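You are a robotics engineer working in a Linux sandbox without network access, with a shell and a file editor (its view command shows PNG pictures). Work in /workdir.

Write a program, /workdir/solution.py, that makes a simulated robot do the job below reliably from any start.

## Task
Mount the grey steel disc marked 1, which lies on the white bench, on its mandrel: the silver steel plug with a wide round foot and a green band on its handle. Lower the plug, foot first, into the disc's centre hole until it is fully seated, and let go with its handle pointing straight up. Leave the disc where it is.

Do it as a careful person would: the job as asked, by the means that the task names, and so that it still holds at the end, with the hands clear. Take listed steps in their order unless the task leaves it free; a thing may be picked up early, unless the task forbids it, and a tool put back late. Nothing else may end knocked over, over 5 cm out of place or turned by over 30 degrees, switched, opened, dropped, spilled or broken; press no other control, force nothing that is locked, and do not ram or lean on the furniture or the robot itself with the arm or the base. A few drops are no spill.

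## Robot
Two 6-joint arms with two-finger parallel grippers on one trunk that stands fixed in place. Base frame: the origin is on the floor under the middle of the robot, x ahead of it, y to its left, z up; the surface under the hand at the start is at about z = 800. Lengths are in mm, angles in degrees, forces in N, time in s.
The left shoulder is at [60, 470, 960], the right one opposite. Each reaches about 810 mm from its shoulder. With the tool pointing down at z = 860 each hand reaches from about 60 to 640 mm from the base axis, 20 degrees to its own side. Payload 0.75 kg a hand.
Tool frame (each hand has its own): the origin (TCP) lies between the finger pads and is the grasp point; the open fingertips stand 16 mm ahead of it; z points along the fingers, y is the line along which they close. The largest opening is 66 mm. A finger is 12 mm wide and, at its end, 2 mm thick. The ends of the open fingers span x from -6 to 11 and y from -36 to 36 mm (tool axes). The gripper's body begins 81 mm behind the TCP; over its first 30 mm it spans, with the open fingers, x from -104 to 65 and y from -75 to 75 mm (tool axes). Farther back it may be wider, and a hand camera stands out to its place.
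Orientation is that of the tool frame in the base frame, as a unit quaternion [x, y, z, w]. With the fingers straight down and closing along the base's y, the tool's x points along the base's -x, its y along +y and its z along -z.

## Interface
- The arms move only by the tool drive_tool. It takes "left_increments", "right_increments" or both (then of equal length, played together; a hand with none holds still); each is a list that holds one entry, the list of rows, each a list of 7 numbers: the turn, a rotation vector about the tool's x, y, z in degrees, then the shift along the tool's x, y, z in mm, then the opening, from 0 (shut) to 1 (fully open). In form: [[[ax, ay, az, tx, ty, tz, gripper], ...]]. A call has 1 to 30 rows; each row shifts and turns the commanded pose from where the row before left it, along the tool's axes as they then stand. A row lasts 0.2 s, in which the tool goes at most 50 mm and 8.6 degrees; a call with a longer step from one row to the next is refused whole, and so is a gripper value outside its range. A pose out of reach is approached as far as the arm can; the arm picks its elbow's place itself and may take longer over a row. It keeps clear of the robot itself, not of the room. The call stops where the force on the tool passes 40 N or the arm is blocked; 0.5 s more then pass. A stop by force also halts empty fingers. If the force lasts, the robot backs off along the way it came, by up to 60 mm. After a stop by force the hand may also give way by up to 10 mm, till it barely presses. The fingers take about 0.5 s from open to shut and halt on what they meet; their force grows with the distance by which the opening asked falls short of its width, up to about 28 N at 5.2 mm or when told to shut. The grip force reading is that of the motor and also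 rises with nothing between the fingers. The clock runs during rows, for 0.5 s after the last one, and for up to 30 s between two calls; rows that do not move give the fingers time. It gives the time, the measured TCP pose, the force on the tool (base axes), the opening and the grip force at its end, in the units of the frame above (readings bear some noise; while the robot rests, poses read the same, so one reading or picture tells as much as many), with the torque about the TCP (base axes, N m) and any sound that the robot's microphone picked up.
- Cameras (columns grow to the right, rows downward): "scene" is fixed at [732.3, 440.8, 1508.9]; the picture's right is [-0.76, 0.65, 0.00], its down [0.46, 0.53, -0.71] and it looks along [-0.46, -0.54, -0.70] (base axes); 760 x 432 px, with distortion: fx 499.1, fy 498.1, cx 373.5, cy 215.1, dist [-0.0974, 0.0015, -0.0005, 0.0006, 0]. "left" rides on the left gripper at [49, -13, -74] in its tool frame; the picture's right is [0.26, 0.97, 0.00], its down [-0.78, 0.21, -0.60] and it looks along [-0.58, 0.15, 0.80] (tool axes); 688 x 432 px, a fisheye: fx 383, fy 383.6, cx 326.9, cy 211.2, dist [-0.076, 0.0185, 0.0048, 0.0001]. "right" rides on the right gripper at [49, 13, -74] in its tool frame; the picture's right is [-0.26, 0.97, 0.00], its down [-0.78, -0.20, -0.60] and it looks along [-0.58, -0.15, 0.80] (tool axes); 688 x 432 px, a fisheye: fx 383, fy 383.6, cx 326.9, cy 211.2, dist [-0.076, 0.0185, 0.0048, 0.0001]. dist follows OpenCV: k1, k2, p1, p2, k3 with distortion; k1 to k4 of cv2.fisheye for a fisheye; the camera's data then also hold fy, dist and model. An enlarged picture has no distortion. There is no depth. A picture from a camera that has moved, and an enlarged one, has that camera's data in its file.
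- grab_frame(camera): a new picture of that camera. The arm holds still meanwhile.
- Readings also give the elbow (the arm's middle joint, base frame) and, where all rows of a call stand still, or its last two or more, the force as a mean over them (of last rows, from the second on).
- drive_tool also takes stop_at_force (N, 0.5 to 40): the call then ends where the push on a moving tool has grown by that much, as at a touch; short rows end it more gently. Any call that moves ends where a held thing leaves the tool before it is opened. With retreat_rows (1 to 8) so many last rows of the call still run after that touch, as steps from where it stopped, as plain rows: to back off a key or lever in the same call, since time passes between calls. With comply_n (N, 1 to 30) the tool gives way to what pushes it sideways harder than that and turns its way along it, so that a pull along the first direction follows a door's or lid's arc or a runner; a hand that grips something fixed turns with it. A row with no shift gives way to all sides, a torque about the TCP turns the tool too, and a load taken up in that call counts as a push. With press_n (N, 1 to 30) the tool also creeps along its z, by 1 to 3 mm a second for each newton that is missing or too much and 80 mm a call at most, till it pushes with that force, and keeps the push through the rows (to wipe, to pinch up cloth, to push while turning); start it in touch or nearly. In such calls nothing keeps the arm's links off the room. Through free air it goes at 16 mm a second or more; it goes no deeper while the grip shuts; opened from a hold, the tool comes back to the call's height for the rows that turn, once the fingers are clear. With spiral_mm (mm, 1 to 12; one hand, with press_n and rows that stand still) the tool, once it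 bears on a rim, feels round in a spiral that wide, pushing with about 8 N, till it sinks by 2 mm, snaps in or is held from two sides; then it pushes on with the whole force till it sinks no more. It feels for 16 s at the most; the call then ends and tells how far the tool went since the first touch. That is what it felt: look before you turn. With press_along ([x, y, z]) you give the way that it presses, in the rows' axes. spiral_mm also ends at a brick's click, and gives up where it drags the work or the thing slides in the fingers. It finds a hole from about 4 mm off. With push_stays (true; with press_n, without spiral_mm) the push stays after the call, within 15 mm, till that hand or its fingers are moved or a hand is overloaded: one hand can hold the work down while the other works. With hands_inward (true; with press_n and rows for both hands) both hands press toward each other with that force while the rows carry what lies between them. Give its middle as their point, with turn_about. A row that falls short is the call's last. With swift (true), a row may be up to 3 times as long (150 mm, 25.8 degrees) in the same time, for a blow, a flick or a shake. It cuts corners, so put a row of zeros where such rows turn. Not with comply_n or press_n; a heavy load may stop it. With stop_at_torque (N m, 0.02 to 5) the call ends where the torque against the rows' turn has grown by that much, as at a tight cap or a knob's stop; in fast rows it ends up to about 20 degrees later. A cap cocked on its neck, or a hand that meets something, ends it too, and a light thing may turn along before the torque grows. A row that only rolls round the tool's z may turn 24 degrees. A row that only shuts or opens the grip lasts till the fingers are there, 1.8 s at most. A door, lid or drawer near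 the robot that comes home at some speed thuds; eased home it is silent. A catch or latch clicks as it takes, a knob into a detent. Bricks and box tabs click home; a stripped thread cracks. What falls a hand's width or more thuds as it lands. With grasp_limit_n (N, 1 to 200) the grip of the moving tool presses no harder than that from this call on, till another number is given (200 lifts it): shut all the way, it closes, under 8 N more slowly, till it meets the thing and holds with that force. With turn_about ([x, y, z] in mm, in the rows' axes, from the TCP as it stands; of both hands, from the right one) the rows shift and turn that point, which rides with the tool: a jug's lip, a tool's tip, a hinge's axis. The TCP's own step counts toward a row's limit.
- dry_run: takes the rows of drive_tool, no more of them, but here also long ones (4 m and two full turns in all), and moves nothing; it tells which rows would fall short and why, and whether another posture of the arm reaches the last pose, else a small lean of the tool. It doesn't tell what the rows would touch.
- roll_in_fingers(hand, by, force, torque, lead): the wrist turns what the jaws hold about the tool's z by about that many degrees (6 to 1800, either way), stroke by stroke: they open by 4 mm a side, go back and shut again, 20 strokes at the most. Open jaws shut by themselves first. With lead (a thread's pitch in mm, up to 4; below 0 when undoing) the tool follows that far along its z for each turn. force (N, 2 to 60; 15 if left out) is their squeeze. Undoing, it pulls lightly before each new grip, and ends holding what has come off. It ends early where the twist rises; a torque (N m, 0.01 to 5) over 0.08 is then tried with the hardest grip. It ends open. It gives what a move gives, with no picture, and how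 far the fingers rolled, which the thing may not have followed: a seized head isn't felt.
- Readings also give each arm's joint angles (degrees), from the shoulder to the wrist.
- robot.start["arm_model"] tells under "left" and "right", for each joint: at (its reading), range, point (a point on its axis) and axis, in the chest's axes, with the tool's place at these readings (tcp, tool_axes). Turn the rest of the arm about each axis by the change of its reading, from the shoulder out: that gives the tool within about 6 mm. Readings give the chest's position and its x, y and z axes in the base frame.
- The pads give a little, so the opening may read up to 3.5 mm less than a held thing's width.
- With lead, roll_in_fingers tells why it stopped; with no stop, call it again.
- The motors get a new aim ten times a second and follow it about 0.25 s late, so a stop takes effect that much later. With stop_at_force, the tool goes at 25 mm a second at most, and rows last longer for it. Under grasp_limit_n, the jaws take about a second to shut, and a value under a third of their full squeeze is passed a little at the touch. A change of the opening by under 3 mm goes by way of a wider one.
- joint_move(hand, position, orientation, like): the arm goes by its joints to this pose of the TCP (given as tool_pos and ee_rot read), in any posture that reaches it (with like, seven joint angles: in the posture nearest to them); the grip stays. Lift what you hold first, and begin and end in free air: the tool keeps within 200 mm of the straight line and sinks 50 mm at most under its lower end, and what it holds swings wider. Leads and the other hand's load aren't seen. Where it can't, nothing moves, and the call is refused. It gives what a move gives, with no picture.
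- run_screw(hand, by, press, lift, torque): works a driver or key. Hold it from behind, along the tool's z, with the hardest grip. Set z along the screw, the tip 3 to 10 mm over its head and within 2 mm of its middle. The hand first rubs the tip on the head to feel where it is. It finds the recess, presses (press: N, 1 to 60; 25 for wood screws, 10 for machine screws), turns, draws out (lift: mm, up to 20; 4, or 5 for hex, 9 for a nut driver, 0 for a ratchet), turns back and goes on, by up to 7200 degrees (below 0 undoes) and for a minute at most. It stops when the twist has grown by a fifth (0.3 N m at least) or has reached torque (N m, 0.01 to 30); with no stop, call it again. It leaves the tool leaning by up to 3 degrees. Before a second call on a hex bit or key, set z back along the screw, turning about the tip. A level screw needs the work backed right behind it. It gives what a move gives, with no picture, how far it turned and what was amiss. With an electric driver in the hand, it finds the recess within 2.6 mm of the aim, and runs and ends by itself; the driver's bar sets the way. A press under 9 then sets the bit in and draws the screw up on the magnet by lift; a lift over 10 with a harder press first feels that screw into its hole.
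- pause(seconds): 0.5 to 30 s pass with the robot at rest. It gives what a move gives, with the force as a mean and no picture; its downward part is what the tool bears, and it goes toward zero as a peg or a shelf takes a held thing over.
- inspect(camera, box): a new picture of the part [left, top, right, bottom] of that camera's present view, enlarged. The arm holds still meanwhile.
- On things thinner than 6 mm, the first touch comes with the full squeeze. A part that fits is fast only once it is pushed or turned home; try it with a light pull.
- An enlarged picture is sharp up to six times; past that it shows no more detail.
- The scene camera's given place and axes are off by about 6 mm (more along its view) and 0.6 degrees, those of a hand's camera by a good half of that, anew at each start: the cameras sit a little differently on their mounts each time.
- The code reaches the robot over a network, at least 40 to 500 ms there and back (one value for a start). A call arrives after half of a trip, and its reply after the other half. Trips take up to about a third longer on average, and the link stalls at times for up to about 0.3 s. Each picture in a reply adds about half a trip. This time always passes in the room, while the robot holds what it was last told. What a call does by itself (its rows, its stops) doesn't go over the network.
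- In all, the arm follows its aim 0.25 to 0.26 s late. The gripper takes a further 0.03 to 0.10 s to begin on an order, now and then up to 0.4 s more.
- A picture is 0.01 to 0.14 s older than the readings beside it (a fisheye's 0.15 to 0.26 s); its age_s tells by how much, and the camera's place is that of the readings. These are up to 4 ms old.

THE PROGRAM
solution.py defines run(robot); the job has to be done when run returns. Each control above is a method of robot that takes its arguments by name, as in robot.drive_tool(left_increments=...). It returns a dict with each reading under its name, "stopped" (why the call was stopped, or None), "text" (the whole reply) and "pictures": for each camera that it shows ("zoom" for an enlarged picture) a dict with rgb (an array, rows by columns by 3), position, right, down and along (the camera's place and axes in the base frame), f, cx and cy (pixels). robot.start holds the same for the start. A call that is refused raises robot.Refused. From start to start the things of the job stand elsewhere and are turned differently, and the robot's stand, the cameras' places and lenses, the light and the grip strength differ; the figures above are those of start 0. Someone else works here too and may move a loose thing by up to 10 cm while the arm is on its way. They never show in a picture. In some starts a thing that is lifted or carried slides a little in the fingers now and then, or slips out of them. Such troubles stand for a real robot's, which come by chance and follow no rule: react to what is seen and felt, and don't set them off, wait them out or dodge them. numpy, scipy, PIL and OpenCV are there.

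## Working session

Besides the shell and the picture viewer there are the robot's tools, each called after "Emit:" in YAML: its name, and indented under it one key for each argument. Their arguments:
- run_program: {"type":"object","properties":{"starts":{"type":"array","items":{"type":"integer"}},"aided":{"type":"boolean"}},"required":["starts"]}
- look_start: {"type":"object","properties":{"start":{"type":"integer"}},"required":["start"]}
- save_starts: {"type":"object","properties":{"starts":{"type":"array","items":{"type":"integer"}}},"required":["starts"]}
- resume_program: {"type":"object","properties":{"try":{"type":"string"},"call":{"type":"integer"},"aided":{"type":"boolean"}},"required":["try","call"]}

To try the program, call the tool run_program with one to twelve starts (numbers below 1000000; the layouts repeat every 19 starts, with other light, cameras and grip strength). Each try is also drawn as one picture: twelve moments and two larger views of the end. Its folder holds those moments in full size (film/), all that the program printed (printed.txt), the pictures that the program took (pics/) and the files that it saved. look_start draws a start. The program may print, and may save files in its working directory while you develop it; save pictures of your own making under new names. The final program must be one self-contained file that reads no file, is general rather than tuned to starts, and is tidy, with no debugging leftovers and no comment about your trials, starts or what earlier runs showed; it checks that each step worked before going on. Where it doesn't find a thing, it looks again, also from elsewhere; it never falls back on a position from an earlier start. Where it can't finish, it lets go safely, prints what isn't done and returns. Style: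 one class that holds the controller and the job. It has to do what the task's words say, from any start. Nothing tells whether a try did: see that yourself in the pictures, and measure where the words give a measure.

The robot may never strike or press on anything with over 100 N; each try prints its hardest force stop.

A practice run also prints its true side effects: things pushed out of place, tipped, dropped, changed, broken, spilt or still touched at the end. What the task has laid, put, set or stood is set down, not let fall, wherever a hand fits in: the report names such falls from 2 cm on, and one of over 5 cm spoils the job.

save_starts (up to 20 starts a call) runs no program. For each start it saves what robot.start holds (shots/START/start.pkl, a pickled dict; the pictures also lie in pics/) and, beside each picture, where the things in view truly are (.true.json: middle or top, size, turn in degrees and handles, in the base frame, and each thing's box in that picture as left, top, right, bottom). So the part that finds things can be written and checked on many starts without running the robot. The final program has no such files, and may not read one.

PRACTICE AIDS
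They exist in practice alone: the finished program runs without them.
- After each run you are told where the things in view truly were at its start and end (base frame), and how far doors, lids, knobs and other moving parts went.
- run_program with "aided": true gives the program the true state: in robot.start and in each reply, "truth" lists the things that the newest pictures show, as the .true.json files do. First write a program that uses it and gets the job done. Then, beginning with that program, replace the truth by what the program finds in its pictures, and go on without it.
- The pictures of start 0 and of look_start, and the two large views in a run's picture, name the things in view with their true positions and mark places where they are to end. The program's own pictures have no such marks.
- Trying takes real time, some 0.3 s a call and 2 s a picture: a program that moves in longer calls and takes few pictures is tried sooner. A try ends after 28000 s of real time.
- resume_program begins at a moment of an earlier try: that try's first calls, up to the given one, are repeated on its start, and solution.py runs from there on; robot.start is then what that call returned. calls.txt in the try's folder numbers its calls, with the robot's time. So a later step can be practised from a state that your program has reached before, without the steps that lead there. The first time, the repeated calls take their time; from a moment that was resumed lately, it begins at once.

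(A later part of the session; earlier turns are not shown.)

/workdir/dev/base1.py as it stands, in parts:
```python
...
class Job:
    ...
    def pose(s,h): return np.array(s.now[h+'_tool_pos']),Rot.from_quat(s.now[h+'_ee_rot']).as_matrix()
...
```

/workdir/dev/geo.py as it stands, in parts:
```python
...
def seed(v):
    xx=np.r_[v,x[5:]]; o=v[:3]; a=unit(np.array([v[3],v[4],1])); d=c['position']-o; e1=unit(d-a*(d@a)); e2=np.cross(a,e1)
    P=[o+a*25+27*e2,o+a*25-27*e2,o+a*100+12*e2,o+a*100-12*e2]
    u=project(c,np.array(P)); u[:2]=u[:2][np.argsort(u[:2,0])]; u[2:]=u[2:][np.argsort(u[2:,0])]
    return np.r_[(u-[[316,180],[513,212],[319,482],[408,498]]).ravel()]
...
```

View /tmp/m.png

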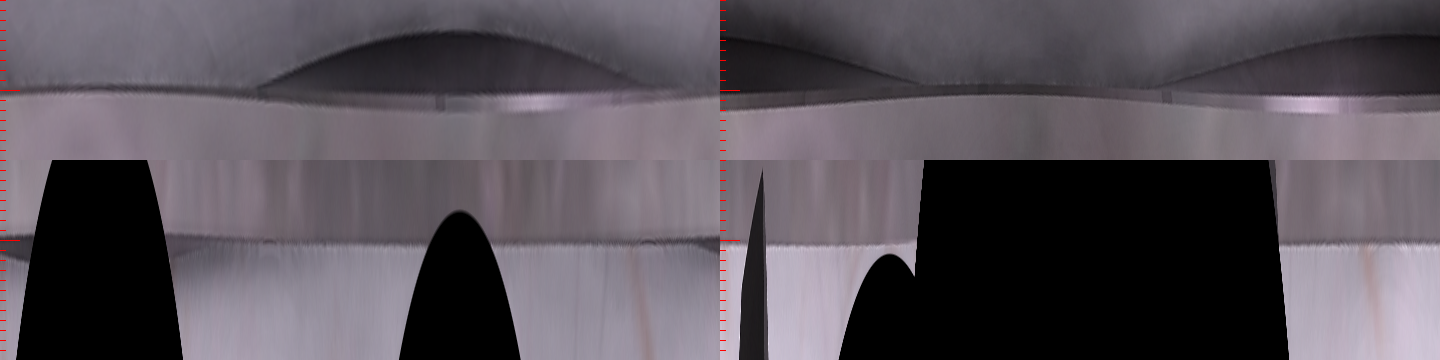

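```bash
cd /workdir; cat > dev/head.py <<'E'
"""Seats the plug with the green band in the centre hole of the disc marked 1.

Both parts are found by fitting their outlines to the edges in camera pictures. A pose of
either part is (base, axis): the middle of its underside and its unit axis, so that the plug
is seated when the two poses agree. Lengths are in mm and angles in degrees.
"""
import cv2
import numpy as np
from scipy.spatial.transform import Rotation


class MandrelJob:
    """The controller of the two arms, their cameras, and the job done with them."""

    UP = np.array([0.0, 0.0, 1.0])
    BENCH_Z = 800.0
    WORK_AREA = ((200.0, 850.0), (-620.0, 680.0))

    DISC_RADIUS, DISC_HEIGHT, HOLE_RADIUS, CHAMFER = 96.5, 18.0, 27.2, 1.0
    # The plug's cylinders: from height, to height, radius.
    FOOT = (1.7, 21.7, 27.0)
    HANDLE = (35.7, 113.0, 12.0)
    BAND = (95.0, 105.0, 12.27)
    BAND_MIDDLE = 100.0
E
cat > dev/vision.py <<'E'

    # ---------------------------------------------------------------- geometry

    @staticmethod
    def unit(v):
        return v / np.maximum(np.linalg.norm(v, axis=-1, keepdims=True), 1e-9)

    @staticmethod
    def angle(a, b):
        return np.degrees(np.arctan2(np.linalg.norm(np.cross(a, b), axis=-1), np.sum(a * b, -1)))

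    @staticmethod
    def rotation(vector):
        return Rotation.from_rotvec(vector, degrees=True).as_matrix()

    def swing(self, a, b):
        """The smallest rotation that takes the direction a to b."""
        return self.rotation(self.unit(np.cross(a, b)) * self.angle(a, b))

    def across(self, axis):
        """Two unit vectors square to the axis and to each other."""
        first = self.unit(np.cross(np.eye(3)[np.argmin(np.abs(axis))], axis))
        return first, np.cross(axis, first)

    def cone(self, axis, half_angle, step):
        """Evenly spread directions within half_angle of the axis."""
        count = int(4 * np.pi * np.sin(np.radians(half_angle) / 2) ** 2 / np.radians(step) ** 2) + 1
        k = np.arange(count)[:, None]
        high = 1 - (1 - np.cos(np.radians(half_angle))) * k / count
        around = k * np.pi * (3 - np.sqrt(5))
        first, second = self.across(axis)
        return high * axis + np.sqrt(1 - high ** 2) * (np.cos(around) * first + np.sin(around) * second)

    # ---------------------------------------------------------------- cameras

    @staticmethod
    def distort(view, x, y, z):
        """Picture coordinates, in focal lengths, of points given in the camera's axes."""
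        if view.get("model") == "fisheye":
            radius = np.hypot(x, y) + 1e-9
            off = np.arctan2(radius, z)
            scale = off * np.polyval([*view["dist"][3::-1], 1], off * off) / radius
            return x * scale, y * scale
        a, b = x / np.maximum(z, 1e-6), y / np.maximum(z, 1e-6)
        if view.get("dist") is None:
            return a, b
        k1, k2, p1, p2, k3 = view["dist"]
        rr = np.minimum(a * a + b * b, 1.5)
        scale = 1 + rr * (k1 + rr * (k2 + rr * k3))
        return (a * scale + 2 * p1 * a * b + p2 * (rr + 2 * a * a),
                b * scale + 2 * p2 * a * b + p1 * (rr + 2 * b * b))

    def project(self, view, points):
        local = (points - view["position"]) @ view["axes"]
        a, b = self.distort(view, local[..., 0], local[..., 1], local[..., 2])
        return np.stack([view["cx"] + view["f"] * a, view["cy"] + view.get("fy", view["f"]) * b], -1)

    def rays(self, view, pixels):
        wanted = (pixels - [view["cx"], view["cy"]]) / [view["f"], view.get("fy", view["f"])]
        guess = wanted.copy()
        for _ in range(20):
            radius = np.linalg.norm(guess, axis=-1, keepdims=True) + 1e-9
            if view.get("model") == "fisheye":
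                local = np.concatenate([guess * np.sin(radius) / radius, np.cos(radius)], -1)
            else:
                local = np.concatenate([guess, np.ones_like(radius)], -1)
            guess += wanted - np.stack(self.distort(view, *np.moveaxis(local, -1, 0)), -1)
        return self.unit(local @ view["axes"].T)

    def make_view(self, picture, position, axes, fingers=()):
        """A picture with its camera's pose, its usable part and its sharp edges.

        An edge is kept as strength times (cos, sin) of twice its normal's angle, so that it
        counts for a model edge of the same direction and against one that crosses it.
        """
        view = dict(picture, position=position, axes=axes)
        rgb = picture["rgb"].astype(np.float32)
        usable = np.zeros(rgb.shape[:2], np.uint8)
        usable[3:-3, 3:-3] = 1
        for corners in fingers:
            pixels = np.clip(self.project(view, corners), -5000, 5000)
            cv2.fillConvexPoly(usable, cv2.convexHull(np.round(pixels).astype(np.int32)), 0)
        fine = cv2.GaussianBlur(rgb, (0, 0), 1.1)
        broad = cv2.GaussianBlur(rgb, (0, 0), 3.5)
        gx, gy, bx, by = (cv2.Sobel(image, cv2.CV_32F, dx, 1 - dx) / 8
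                          for image in (fine, broad) for dx in (1, 0))
        size = np.sqrt((gx * gx + gy * gy).mean(2)) + 1e-6
        sharp = np.clip((gx * (gx - bx) + gy * (gy - by)).mean(2) / size, 0, size)
        strength = sharp / (sharp + max(0.8, 3.0 * np.median(size)))
        doubled = np.dstack([(gx * gx - gy * gy).mean(2), (2 * gx * gy).mean(2)]) / size[..., None] ** 2
        view.update(image=fine, usable=usable, edges=doubled * (strength * usable)[..., None])
        return view

    @staticmethod
    def sample(image, pixels):
        """The image's values at an array of pixels with two leading axes; zero outside."""
        pixels = np.clip(pixels, -9, 9000).astype(np.float32)
        return cv2.remap(image, pixels[..., 0], pixels[..., 1], cv2.INTER_LINEAR)

    # ---------------------------------------------------------------- outlines

    def behind_plug(self, points, eye, base, axis, margin):
        """Which points the plug, grown by the margin, hides from the eye."""
        start, way = points - base, eye - points
        start_h, way_h = np.sum(start * axis, -1), np.sum(way * axis, -1)
        a = np.sum(way * way, -1) - way_h ** 2 + 1e-9
        b = np.sum(start * way, -1) - start_h * way_h
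        c = np.sum(start * start, -1) - start_h ** 2
        way_h = np.where(np.abs(way_h) < 1e-6, 1e-6, way_h)
        hidden = False
        for low, high, radius in (self.FOOT, self.HANDLE):
            root = np.sqrt(np.maximum(b * b - a * (c - (radius + margin) ** 2), 0))
            ends = (low - margin - start_h) / way_h, (high + margin - start_h) / way_h
            enters = np.maximum(np.maximum((-b - root) / a, np.minimum(*ends)), 0)
            hidden = hidden | (enters < np.minimum((-b + root) / a, np.maximum(*ends)))
        return hidden

    def plug_outline(self, base, axis, eye, above=0.0):
        """Points, tangents and visibility of the plug's edges higher than a given height.

        base and axis may hold many poses, one a row.
        """
        table = [(height, radius, around, 0)
                 for height, radius, count in ((self.FOOT[0], self.FOOT[2], 36),
                                               (self.FOOT[1], self.FOOT[2], 72),
                                               (self.HANDLE[0], self.HANDLE[2], 16),
                                               (self.BAND[0], self.BAND[2], 40),
                                               (self.BAND[1], self.BAND[2], 40))
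                 for around in np.linspace(-np.pi, np.pi, count, endpoint=False)]
        table += [(height, radius, 0, side)
                  for (low, high, radius), count in ((self.FOOT, 6), (self.BAND, 4),
                                                     ((self.HANDLE[0], self.BAND[0], self.HANDLE[2]), 20))
                  for height in np.linspace(low + 1.5, high - 1.5, count) for side in (-1, 1)]
        height, radius, around, side = np.array([row for row in table if row[0] > above]).T[..., None]
        base, axis = base[..., None, :], axis[..., None, :]
        front = eye - base
        front = front - axis * np.sum(front * axis, -1, keepdims=True)
        distance = np.linalg.norm(front, axis=-1, keepdims=True) + 1e-6
        front = front / distance
        left = np.cross(axis, front)
        around = around + side * np.arccos(np.minimum(radius / distance, 1))
        points = base + height * axis + radius * (np.cos(around) * front + np.sin(around) * left)
        tangents = np.where(side == 0, np.cos(around) * left - np.sin(around) * front, axis)
        seen = ~self.behind_plug(points, eye, base, axis, -0.15)
        on_band = (side == 0) & (radius == self.BAND[2])
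        return points, tangents, seen & (~on_band | (np.cos(around) * distance > radius))[..., 0]

    def disc_outline(self, base, axis, eye, plug=None):
        """Points, tangents and visibility of the upper edges of the disc's rim and hole."""
        around = np.concatenate([np.linspace(0, 2 * np.pi, n, endpoint=False) for n in (200, 80)])[:, None]
        radius = np.repeat([self.DISC_RADIUS, self.HOLE_RADIUS], (200, 80))[:, None]
        first, second = self.across(axis)
        outward = np.cos(around) * first + np.sin(around) * second
        points = base + (self.DISC_HEIGHT - self.CHAMFER) * axis + radius * outward
        wall = np.where(radius > self.HOLE_RADIUS, outward, -outward)
        averted = np.sum((wall + axis) * (eye - points), -1, keepdims=True) < 0
        points = points + averted * self.CHAMFER * (axis - wall)
        seen = np.ones(len(points), bool) if plug is None else ~self.behind_plug(points, eye, *plug, 1.5)
        return points, np.cross(axis, outward), seen

    # ---------------------------------------------------------------- fitting

    def trace(self, view, points, tangents, seen):
        """An outline's pixels, its normals in the picture, and where it can be seen."""
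        pixels = self.project(view, points)
        along = self.unit(self.project(view, points + 0.1 * tangents) - pixels)
        usable = self.sample(view["usable"], pixels.reshape(-1, *pixels.shape[-2:])).reshape(seen.shape)
        return pixels, along[..., ::-1] * [-1, 1], seen & (usable > 0)

    def response(self, edges, pixels, normals):
        found = self.sample(edges, pixels)
        nx, ny = normals[..., 0], normals[..., 1]
        return found[..., 0] * (nx * nx - ny * ny) + found[..., 1] * 2 * nx * ny

    def fit(self, view, outline, pose, reach, spread, pivot=0.0):
        """Draws a pose onto the picture's edges, looking up to reach mm to either side.

        spread tells how far the given pose is trusted: across its axis, along it, and in tilt
        about the point that lies pivot mm up the axis. Returns the pose and the number and
        share of its visible outline points that lie on an edge.
        """
        first, second = self.across(pose[1])
        centre = pose[0] + pivot * pose[1]
        shifts = np.array([first, second, pose[1]])
        prior = np.diag(1 / np.array([spread[0], spread[0], spread[1], spread[2], spread[2]]) ** 2)
        per_mm = view["f"] / np.linalg.norm(centre - view["position"])
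        state, hits, share = np.zeros(5), 0, 0.0

        def placed():
            axis = self.rotation(state[3:] @ shifts[:2]) @ pose[1]
            return centre + state[:3] @ shifts - pivot * axis, axis

        for window in [*np.geomspace(max(reach * per_mm, 2.5), 2.5, 8), 2.5, 2.5]:
            points, tangents, seen = outline(*placed(), view["position"])
            pixels, normals, seen = self.trace(view, points, tangents, seen)
            if seen.sum() < 12:
                return pose, 0, 0.0
            points, pixels, normals = points[seen], pixels[seen], normals[seen]
            offsets = np.linspace(-window, window, 2 * int(3 * window) + 1)
            line = pixels[:, None] + offsets[:, None] * normals[:, None]
            found = cv2.blur(self.response(view["edges"], line, normals[:, None]), (3, 1))
            peaks = (found[:, 1:-1] >= found[:, 2:]) & (found[:, 1:-1] > found[:, :-2])
            merit = peaks * found[:, 1:-1] * np.exp(-1.5 * (offsets[1:-1] / window) ** 2)
            best, rows = merit.argmax(1) + 1, np.arange(len(pixels))
            low, top, high = (found[rows, best + k] for k in (-1, 0, 1))
            finer = np.clip(0.5 * (high - low) / np.maximum(2 * top - low - high, 1e-6), -0.5, 0.5)
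            gaps = offsets[best] + finer * (offsets[1] - offsets[0])
            trust = np.where(merit.max(1) > 0, np.clip(top, 0, 1), 0)
            arms = points - centre - state[:3] @ shifts
            motions = [*shifts, *(np.radians(np.cross(turn, arms)) for turn in shifts[:2])]
            slopes = np.array([np.sum((self.project(view, points + 0.05 * motion) - pixels) * normals, 1)
                               for motion in motions]).T / 0.05
            step, tolerance = np.zeros(5), max(0.35 * window, 0.7)
            for _ in range(4):
                weights = trust / (1 + ((gaps - slopes @ step) / tolerance) ** 2) ** 2 / tolerance ** 2
                step = np.linalg.solve(slopes.T @ (slopes * weights[:, None]) + prior,
                                       slopes.T @ (gaps * weights) - prior @ state)
            state += step
            hits = int(np.sum((trust > 0.2) & (np.abs(gaps) < max(1.0, 0.3 * per_mm))))
            share = hits / len(pixels)
        return placed(), hits, share

    # ---------------------------------------------------------------- the plug in a picture

    def green_patches(self, view):
        """The rays through each patch that is as green as the band, largest patch first."""
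        red, green, blue = np.moveaxis(view["rgb"].astype(np.float32), -1, 0)
        excess = cv2.GaussianBlur((green - np.maximum(red, blue)) / (green + 25), (0, 0), 0.7)
        count, labels, stats, _ = cv2.connectedComponentsWithStats(
            cv2.morphologyEx(np.uint8(excess > 0.05), cv2.MORPH_CLOSE, np.ones((3, 3))))
        patches = []
        for label in 1 + np.argsort(-stats[1:, cv2.CC_STAT_AREA])[:8]:
            rows, columns = np.nonzero(labels == label)
            if len(rows) >= 6 and excess[rows, columns].max() > 0.11:
                pixels = np.column_stack([columns, rows])[::1 + len(rows) // 600]
                patches.append(self.rays(view, pixels.astype(float)))
        return patches

    def plug_at_patch(self, view, rays, axes, blur, above=0.0):
        """The plug whose band is this patch and whose axis is about one of the given ones."""
        eye, sight = view["position"], self.unit(rays.mean(0))
        axes = axes[np.abs(axes @ sight) < np.cos(np.radians(8))]
        if not len(axes):
            return None, 0, 0.0
        sideways = self.unit(np.cross(axes, sight))
        low, high = np.percentile(rays @ sideways.T, [0.5, 99.5], axis=0)[..., None]
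        distance = 2 * self.BAND[2] / np.maximum(high - low, 1e-3)
        front = np.cross(axes, sideways)
        middles = eye + distance * self.unit(sight + sideways * (low + high) / 2)
        inward = np.pi / 4 * self.BAND[2] * front
        middles -= inward - sight * (inward @ sight)[:, None]
        bases = middles - self.BAND_MIDDLE * axes

        def outline(base, axis, eye):
            return self.plug_outline(base, axis, eye, above)

        pixels, normals, seen = self.trace(view, *outline(bases, axes, eye))
        edges = cv2.GaussianBlur(view["edges"], (0, 0), blur * view["f"] / np.median(distance))
        scores = np.sum(self.response(edges, pixels, normals) * seen, 1)
        fits = []
        while len(fits) < 4 and np.isfinite(scores.max()):
            k = scores.argmax()
            slack = 4 + 0.03 * distance[k, 0]
            fits.append(self.fit(view, outline, (bases[k], axes[k]), 3 * blur, (slack, slack, 6),
                                 self.BAND_MIDDLE))
            scores[self.angle(axes, axes[k]) < 3 * blur] = -np.inf
        return max(fits, key=lambda found: found[1] * found[2])

    # ---------------------------------------------------------------- the disc in a picture

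    def rings(self, view, xs, ys, height):
        """Places where a disc with its underside at this height may lie, likeliest first."""
        cell, rim = 2.0, self.DISC_RADIUS + 8
        gx, gy = np.meshgrid(np.arange(xs[0] - rim, xs[1] + rim, cell), np.arange(ys[0] - rim, ys[1] + rim, cell))
        level = np.dstack([gx, gy, np.full_like(gx, height + self.DISC_HEIGHT - self.CHAMFER)])
        pixels = self.project(view, level)
        grey = cv2.GaussianBlur(np.log(self.sample(view["image"], pixels).mean(2) + 20), (0, 0), 1.0)
        usable = cv2.erode(self.sample(view["usable"], pixels), np.ones((5, 5)))
        slope = (cv2.Sobel(grey, cv2.CV_32F, 1, 0) + 1j * cv2.Sobel(grey, cv2.CV_32F, 0, 1)) * usable
        doubled = slope ** 2 / (np.abs(slope) ** 2 + 0.15 ** 2)
        steps = np.arange(-int(rim / cell), int(rim / cell) + 1) * cell
        offset = steps + 1j * steps[:, None]
        kernel = sum(weight * np.exp(-0.5 * ((np.abs(offset) - radius) / 2.5) ** 2) / radius
                     for radius, weight in ((self.DISC_RADIUS, 0.08), (self.HOLE_RADIUS, 0.03)))
        kernel = kernel * np.exp(2j * np.angle(offset))
        scores = sum(cv2.filter2D(np.float32(part(doubled)), -1, np.float32(part(kernel)),
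                                  borderType=cv2.BORDER_CONSTANT) for part in (np.real, np.imag))
        scores[(gx < xs[0]) | (gx > xs[1]) | (gy < ys[0]) | (gy > ys[1])] = 0
        places = []
        while len(places) < 4 and scores.max() > 0.1:
            k = np.unravel_index(scores.argmax(), scores.shape)
            places.append(np.array([gx[k], gy[k], height]))
            scores[np.hypot(gx - gx[k], gy - gy[k]) < 60] = 0
        return places

    def polar(self, view, disc, radii, count):
        """The disc's top unrolled: one row for each radius, count columns around."""
        first, second = self.across(disc[1])
        around = np.linspace(0, -2 * np.pi, count, endpoint=False)[:, None]
        outward = np.cos(around) * first + np.sin(around) * second
        pixels = self.project(view, disc[0] + self.DISC_HEIGHT * disc[1] + radii[:, None, None] * outward)
        return self.sample(view["image"], pixels), self.sample(view["usable"], pixels) > 0
E
cat > dev/vt.py <<'E'
import pickle,json,time,sys,glob
exec(open('/workdir/dev/head.py').read()+open('/workdir/dev/vision.py').read())
np.set_printoptions(precision=1,suppress=True,linewidth=200)
M=MandrelJob.__new__(MandrelJob)
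def mk(p): return M.make_view(p,np.array(p['position']),np.column_stack([p['right'],p['down'],p['along']]))
def draw(im,view,out,col=(0,0,255)):
    u,n,s=M.trace(view,*out)
    for x in u[s]: cv2.circle(im,tuple(np.round(x*8).astype(int)),6,col,-1,cv2.LINE_AA,3)
E
cat > /tmp/a.py <<'E'
exec(open('/workdir/dev/vt.py').read())
for i in range(19):
    s=pickle.load(open(f'shots/{i}/start.pkl','rb'))
    T={t['name']:t for t in json.load(open(f'shots/{i}/pics/000_scene.true.json'))['things']}
    plug=np.array(T['bore plug']['centre'])-[0,0,57]; disc=np.array(T['steel disc']['centre'])-[0,0,9]
    for c in ('scene','left','right'):
        v=mk(s['pictures'][c]); t=time.time(); txt=''
        for p in M.rings(v,*M.WORK_AREA,800):
            d,h,sh=M.fit(v,M.disc_outline,(p,M.UP),8,(20,8,0.7) if c=='scene' else (20,20,4))
            if sh>.4 or np.linalg.norm(p-disc)<40: txt+=f' D{d[0]-disc}/{M.angle(d[1],M.UP):.1f}/{h}/{sh:.2f}'
        for r in M.green_patches(v):
            ray=M.unit(r.mean(0)); p=v['position']+ray*(900-v['position'][2])/ray[2]
            if c=='scene': txt+=f' g{(p-plug)[:2]}'; continue
            d,h,sh=M.plug_at_patch(v,r,M.cone(M.UP,10,1.5),1.2)
            if d is not None and (sh>.4 or np.linalg.norm((p-plug)[:2])<60): txt+=f' P{d[0]-plug}/{M.angle(d[1],M.UP):.1f}/{h}/{sh:.2f}'
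        if txt or c=='scene': print(i,c[0],txt)
E
python3 /tmp/a.py
```

```text
0 s  D[-2.4 -3.1 -7.1]/0.4/230/0.89 D[ 383.4 -143.2   -5.2]/0.4/69/1.00 g[ 4.5 12.1]
0 l  D[-33.9  10.6 -18.1]/1.5/191/0.68 D[ 342.  -107.5  -40.4]/1.4/145/0.52
0 r  D[ 383.9 -481.3   -6. ]/3.1/266/0.95 D[ 316.3 -154.7   -0.7]/2.2/145/0.52 D[-17.4  -4.4 -13.6]/4.0/110/0.39 P[-14.8  -6.   -9.6]/3.3/161/0.86
1 s  D[ 9.9  1.3 11.1]/0.2/226/0.93 g[10.2  5.3] g[ 214.7 -661.5]
1 l  D[-14.7   0.1  -6. ]/0.4/235/0.84 D[ 435.9 -137.3  -25.8]/2.1/188/0.67 P[-5.6 -0.7 -6.1]/2.2/160/0.86
1 r  D[-0.9 23.9  1.3]/3.4/116/0.41 P[-6.2 15.9 -9.9]/2.7/121/0.65
2 s  D[-11.3  -0.3  -2. ]/0.5/208/0.79 D[ 299.4 -484.9   12.8]/0.4/260/0.93 D[ 283.7 -157.7  -15.7]/0.3/128/0.90 g[-3.   6.8]
2 l  D[ 312.4 -130.9   -9. ]/2.6/254/0.91 D[ 6.3 21.2  0.9]/2.6/249/0.89 P[  81.8  -66.8 -161.1]/4.6/71/0.38
2 r  P[ 20.2 -12.1   1.5]/3.7/139/0.76
3 s  D[ 4.7 -1.1 -8.3]/0.2/215/0.77
3 l  D[-26.3 -24.2   3.5]/6.0/165/0.78 D[ 447.8 -169.8   -8.1]/6.9/127/0.45 P[1086.4 1061.7 -237.4]/12.3/81/0.42
3 r  D[-29.   28.3   7.1]/2.7/141/0.65 P[-9.2 26.2 -2.5]/2.0/162/0.88
4 s  D[ 8.5 -2.2 -5.2]/0.9/238/0.85 g[19.4  4.2]
4 l  D[ 317.3 -223.1  -23.9]/2.4/192/0.69 D[-4.   2.2 -5.5]/1.6/178/0.64
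4 r  D[-45.1  -4.4 -15.5]/2.1/78/0.48 P[ 3.3 -2.5  0.5]/1.9/164/0.89
5 s  D[ 8.8 -9.4  1.4]/0.4/220/0.79 g[ 4.7 -2.4] g[   4.  -645.7]
5 l  D[-12.2  -4.8 -18.2]/0.7/223/0.80 D[399.8 -78.8 -31.9]/2.6/147/0.53
6 s  D[ 2.3 -4.3 -2.2]/0.7/260/0.93 g[10.6  9.1]
6 l  D[-6.6 22.7 -1.2]/3.1/240/0.86 D[446.8 -99.  -24.8]/4.1/197/0.70
6 r  D[ 5.7  0.8 -4.5]/1.2/197/0.70 D[ 465.2 -104.   -12.3]/0.9/114/0.41 P[ 4.8 -1.9  2.7]/1.2/167/0.89
7 s  D[-1.7 30.2  3. ]/0.9/223/0.80 D[-21.8 -33.4  -1.9]/0.4/96/0.34 D[456.3 -70.1   0.4]/0.1/57/1.00 g[ 4.8 17.6]
7 l  D[472.2 -80.5  -9.1]/3.3/258/0.92 D[ -2.7 -17.8  -2.9]/3.9/202/0.80 P[ 53.7 -17.3  -5.7]/9.2/48/0.26
8 s  D[ -3.5 -12.8  -7.4]/1.1/244/0.87 g[ 8.  -5.2]
8 l  D[13.6 19.7 -2.4]/3.2/205/0.73 D[457.3 -54.3 -12.2]/3.5/144/0.51
8 r  D[432.  -51.4  -0.7]/1.6/214/0.76 D[ -2.8   6.4 -25. ]/5.5/112/0.40 D[ 442.7 -385.5   -6. ]/3.4/115/0.41 P[ 2.6 -1.5 -5.4]/1.9/158/0.85
9 s  D[ 4.3  7.3 -0.9]/0.2/256/0.91 g[11.4 11.3]
9 l  D[-0.7 -7.5  2.3]/1.4/245/0.88
9 r  D[326.9 -57.2 -17.4]/1.2/134/0.48 D[ 363.1 -375.5  -20.1]/1.2/157/0.56 P[-10.4 -10.8 -11. ]/2.9/155/0.83
10 s  D[ 5.6  0.3 -2.3]/1.2/203/0.83 g[ 5.5 13. ]
10 l  D[13.9 17.4  9.3]/2.8/256/0.91
10 r  P[ 9.3 11.  -0.2]/1.5/155/0.84
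11 s  D[1.5 3.7 7.1]/0.2/251/0.90 D[ 367.7 -368.8   20.5]/0.4/146/0.93 g[3.8 5. ]
11 l  D[ 369.  -102.7   -7.1]/0.2/260/0.93 D[  9.8 -25.8  -0.4]/0.1/251/0.90 P[ 2392.9 -1796.2 -1896.2]/6.8/71/0.38 P[1201.  2408.  -534.6]/19.1/89/0.45
12 s  D[ 6.4 -3.7 -3.6]/0.5/255/0.91 g[188.4 816.1] g[ 14.4 -12.9] g[241.3 817.7]
12 l  D[12.9  5.6 -2.3]/3.4/250/0.89 D[ 442.  -144.9   -0.9]/5.0/158/0.56 P[  7.6   8.  -12.9]/3.1/154/0.83
12 r  D[ 426.4 -169.7  -15.4]/2.3/188/0.67 D[ 434.  -500.9    7.2]/1.7/265/0.95 D[  5.3  -2.3 -15.6]/5.3/103/0.37 P[ 21.9   6.3 -64.2]/4.2/69/0.37
13 s  D[ 2.  -2.7 -7.8]/0.9/219/0.87 g[12.1  9.3]
13 l  D[ 7.5 11.2 -2.1]/2.5/222/0.79 D[453.4 -88.5 -21.1]/1.2/157/0.56 P[19.7 10.1 -9.3]/1.3/141/0.75
13 r  P[ 51.6 -40.9   1.2]/10.7/148/0.80
14 s  D[-10.9  -1.6  -3.8]/0.3/250/0.89 g[2.4 3.6]
14 l  D[12.3  2.  -4.4]/1.2/194/0.69 D[252.6 418.3  11.4]/2.1/113/0.40
15 s  D[ 0.   2.4 11.8]/0.5/243/0.87 g[ -34.8 -731. ] g[ 8.3 -1.6]
15 l  D[ -5.8 -19.5  -1.9]/3.6/207/0.74
16 s  D[7.9 2.6 5.2]/0.3/230/0.86 D[337.8 -27.7  -0. ]/0.3/75/0.99 g[11.7  6.2] g[  55.  -551.2]
16 l  D[7.6 3.2 0.5]/1.3/248/0.89 D[350.4 -31.2 -18.8]/1.2/148/0.53
16 r  D[ 319.9 -379.2    4.1]/2.7/269/0.96 D[ -4.2  20.  -19.8]/7.4/82/0.29 P[-18.9  -1.7   3.2]/2.6/136/0.74
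17 s  D[475.  -72.6 -10.5]/0.2/255/0.91 D[0.7 3.4 7.2]/0.5/257/0.92 g[ 49.9 886.9] g[ 2.3 -1.9] g[247.4 886.2]
17 l  D[-0.  -8.2  7. ]/1.8/219/0.78 D[489.  -76.5  -3.4]/2.4/142/0.51
18 s  D[-4.1 -2.4  8.8]/0.7/229/0.82 D[ 352.4 -365.5   28.8]/0.6/255/0.91 D[338.8 -33.8   1.7]/0.1/64/1.00 g[-3.1  1.7] g[ -31.2 -614.5]
18 l  D[-20.5  -7.9 -13.9]/2.8/239/0.85
18 r  D[ 330.7 -392.6   -2.3]/3.9/268/0.96 P[-12.6  -7.4  -2.2]/4.2/157/0.84
```

```bash
cd /workdir; cat > /tmp/a.py <<'E'
exec(open('/workdir/dev/vt.py').read())
out=[]
log=pickle.load(open('runs/002_start1/log.pkl','rb'))
pics=[p for n,k,r in log for p in r.get('pictures',{}).values()]
L=[pics[1],pics[2]]+[pickle.load(open(f'shots/{i}/start.pkl','rb'))['pictures'][c] for i,c in ((16,'scene'),(10,'scene'),(17,'scene'),(6,'left'))]
for p in L:
    v=mk(p)
    for q in M.rings(v,*M.WORK_AREA,800):
        d,h,sh=M.fit(v,M.disc_outline,(q,M.UP),8,(20,20,4))
        if sh>.6 and h>100:
            im,ok=M.polar(v,d,np.arange(94,55,-.4),1180); out.append(im[...,::-1].clip(0,255).astype(np.uint8))
cv2.imwrite('/tmp/m.png',np.vstack(out))
E
python3 /tmp/a.py
```

```text
(no output)
```

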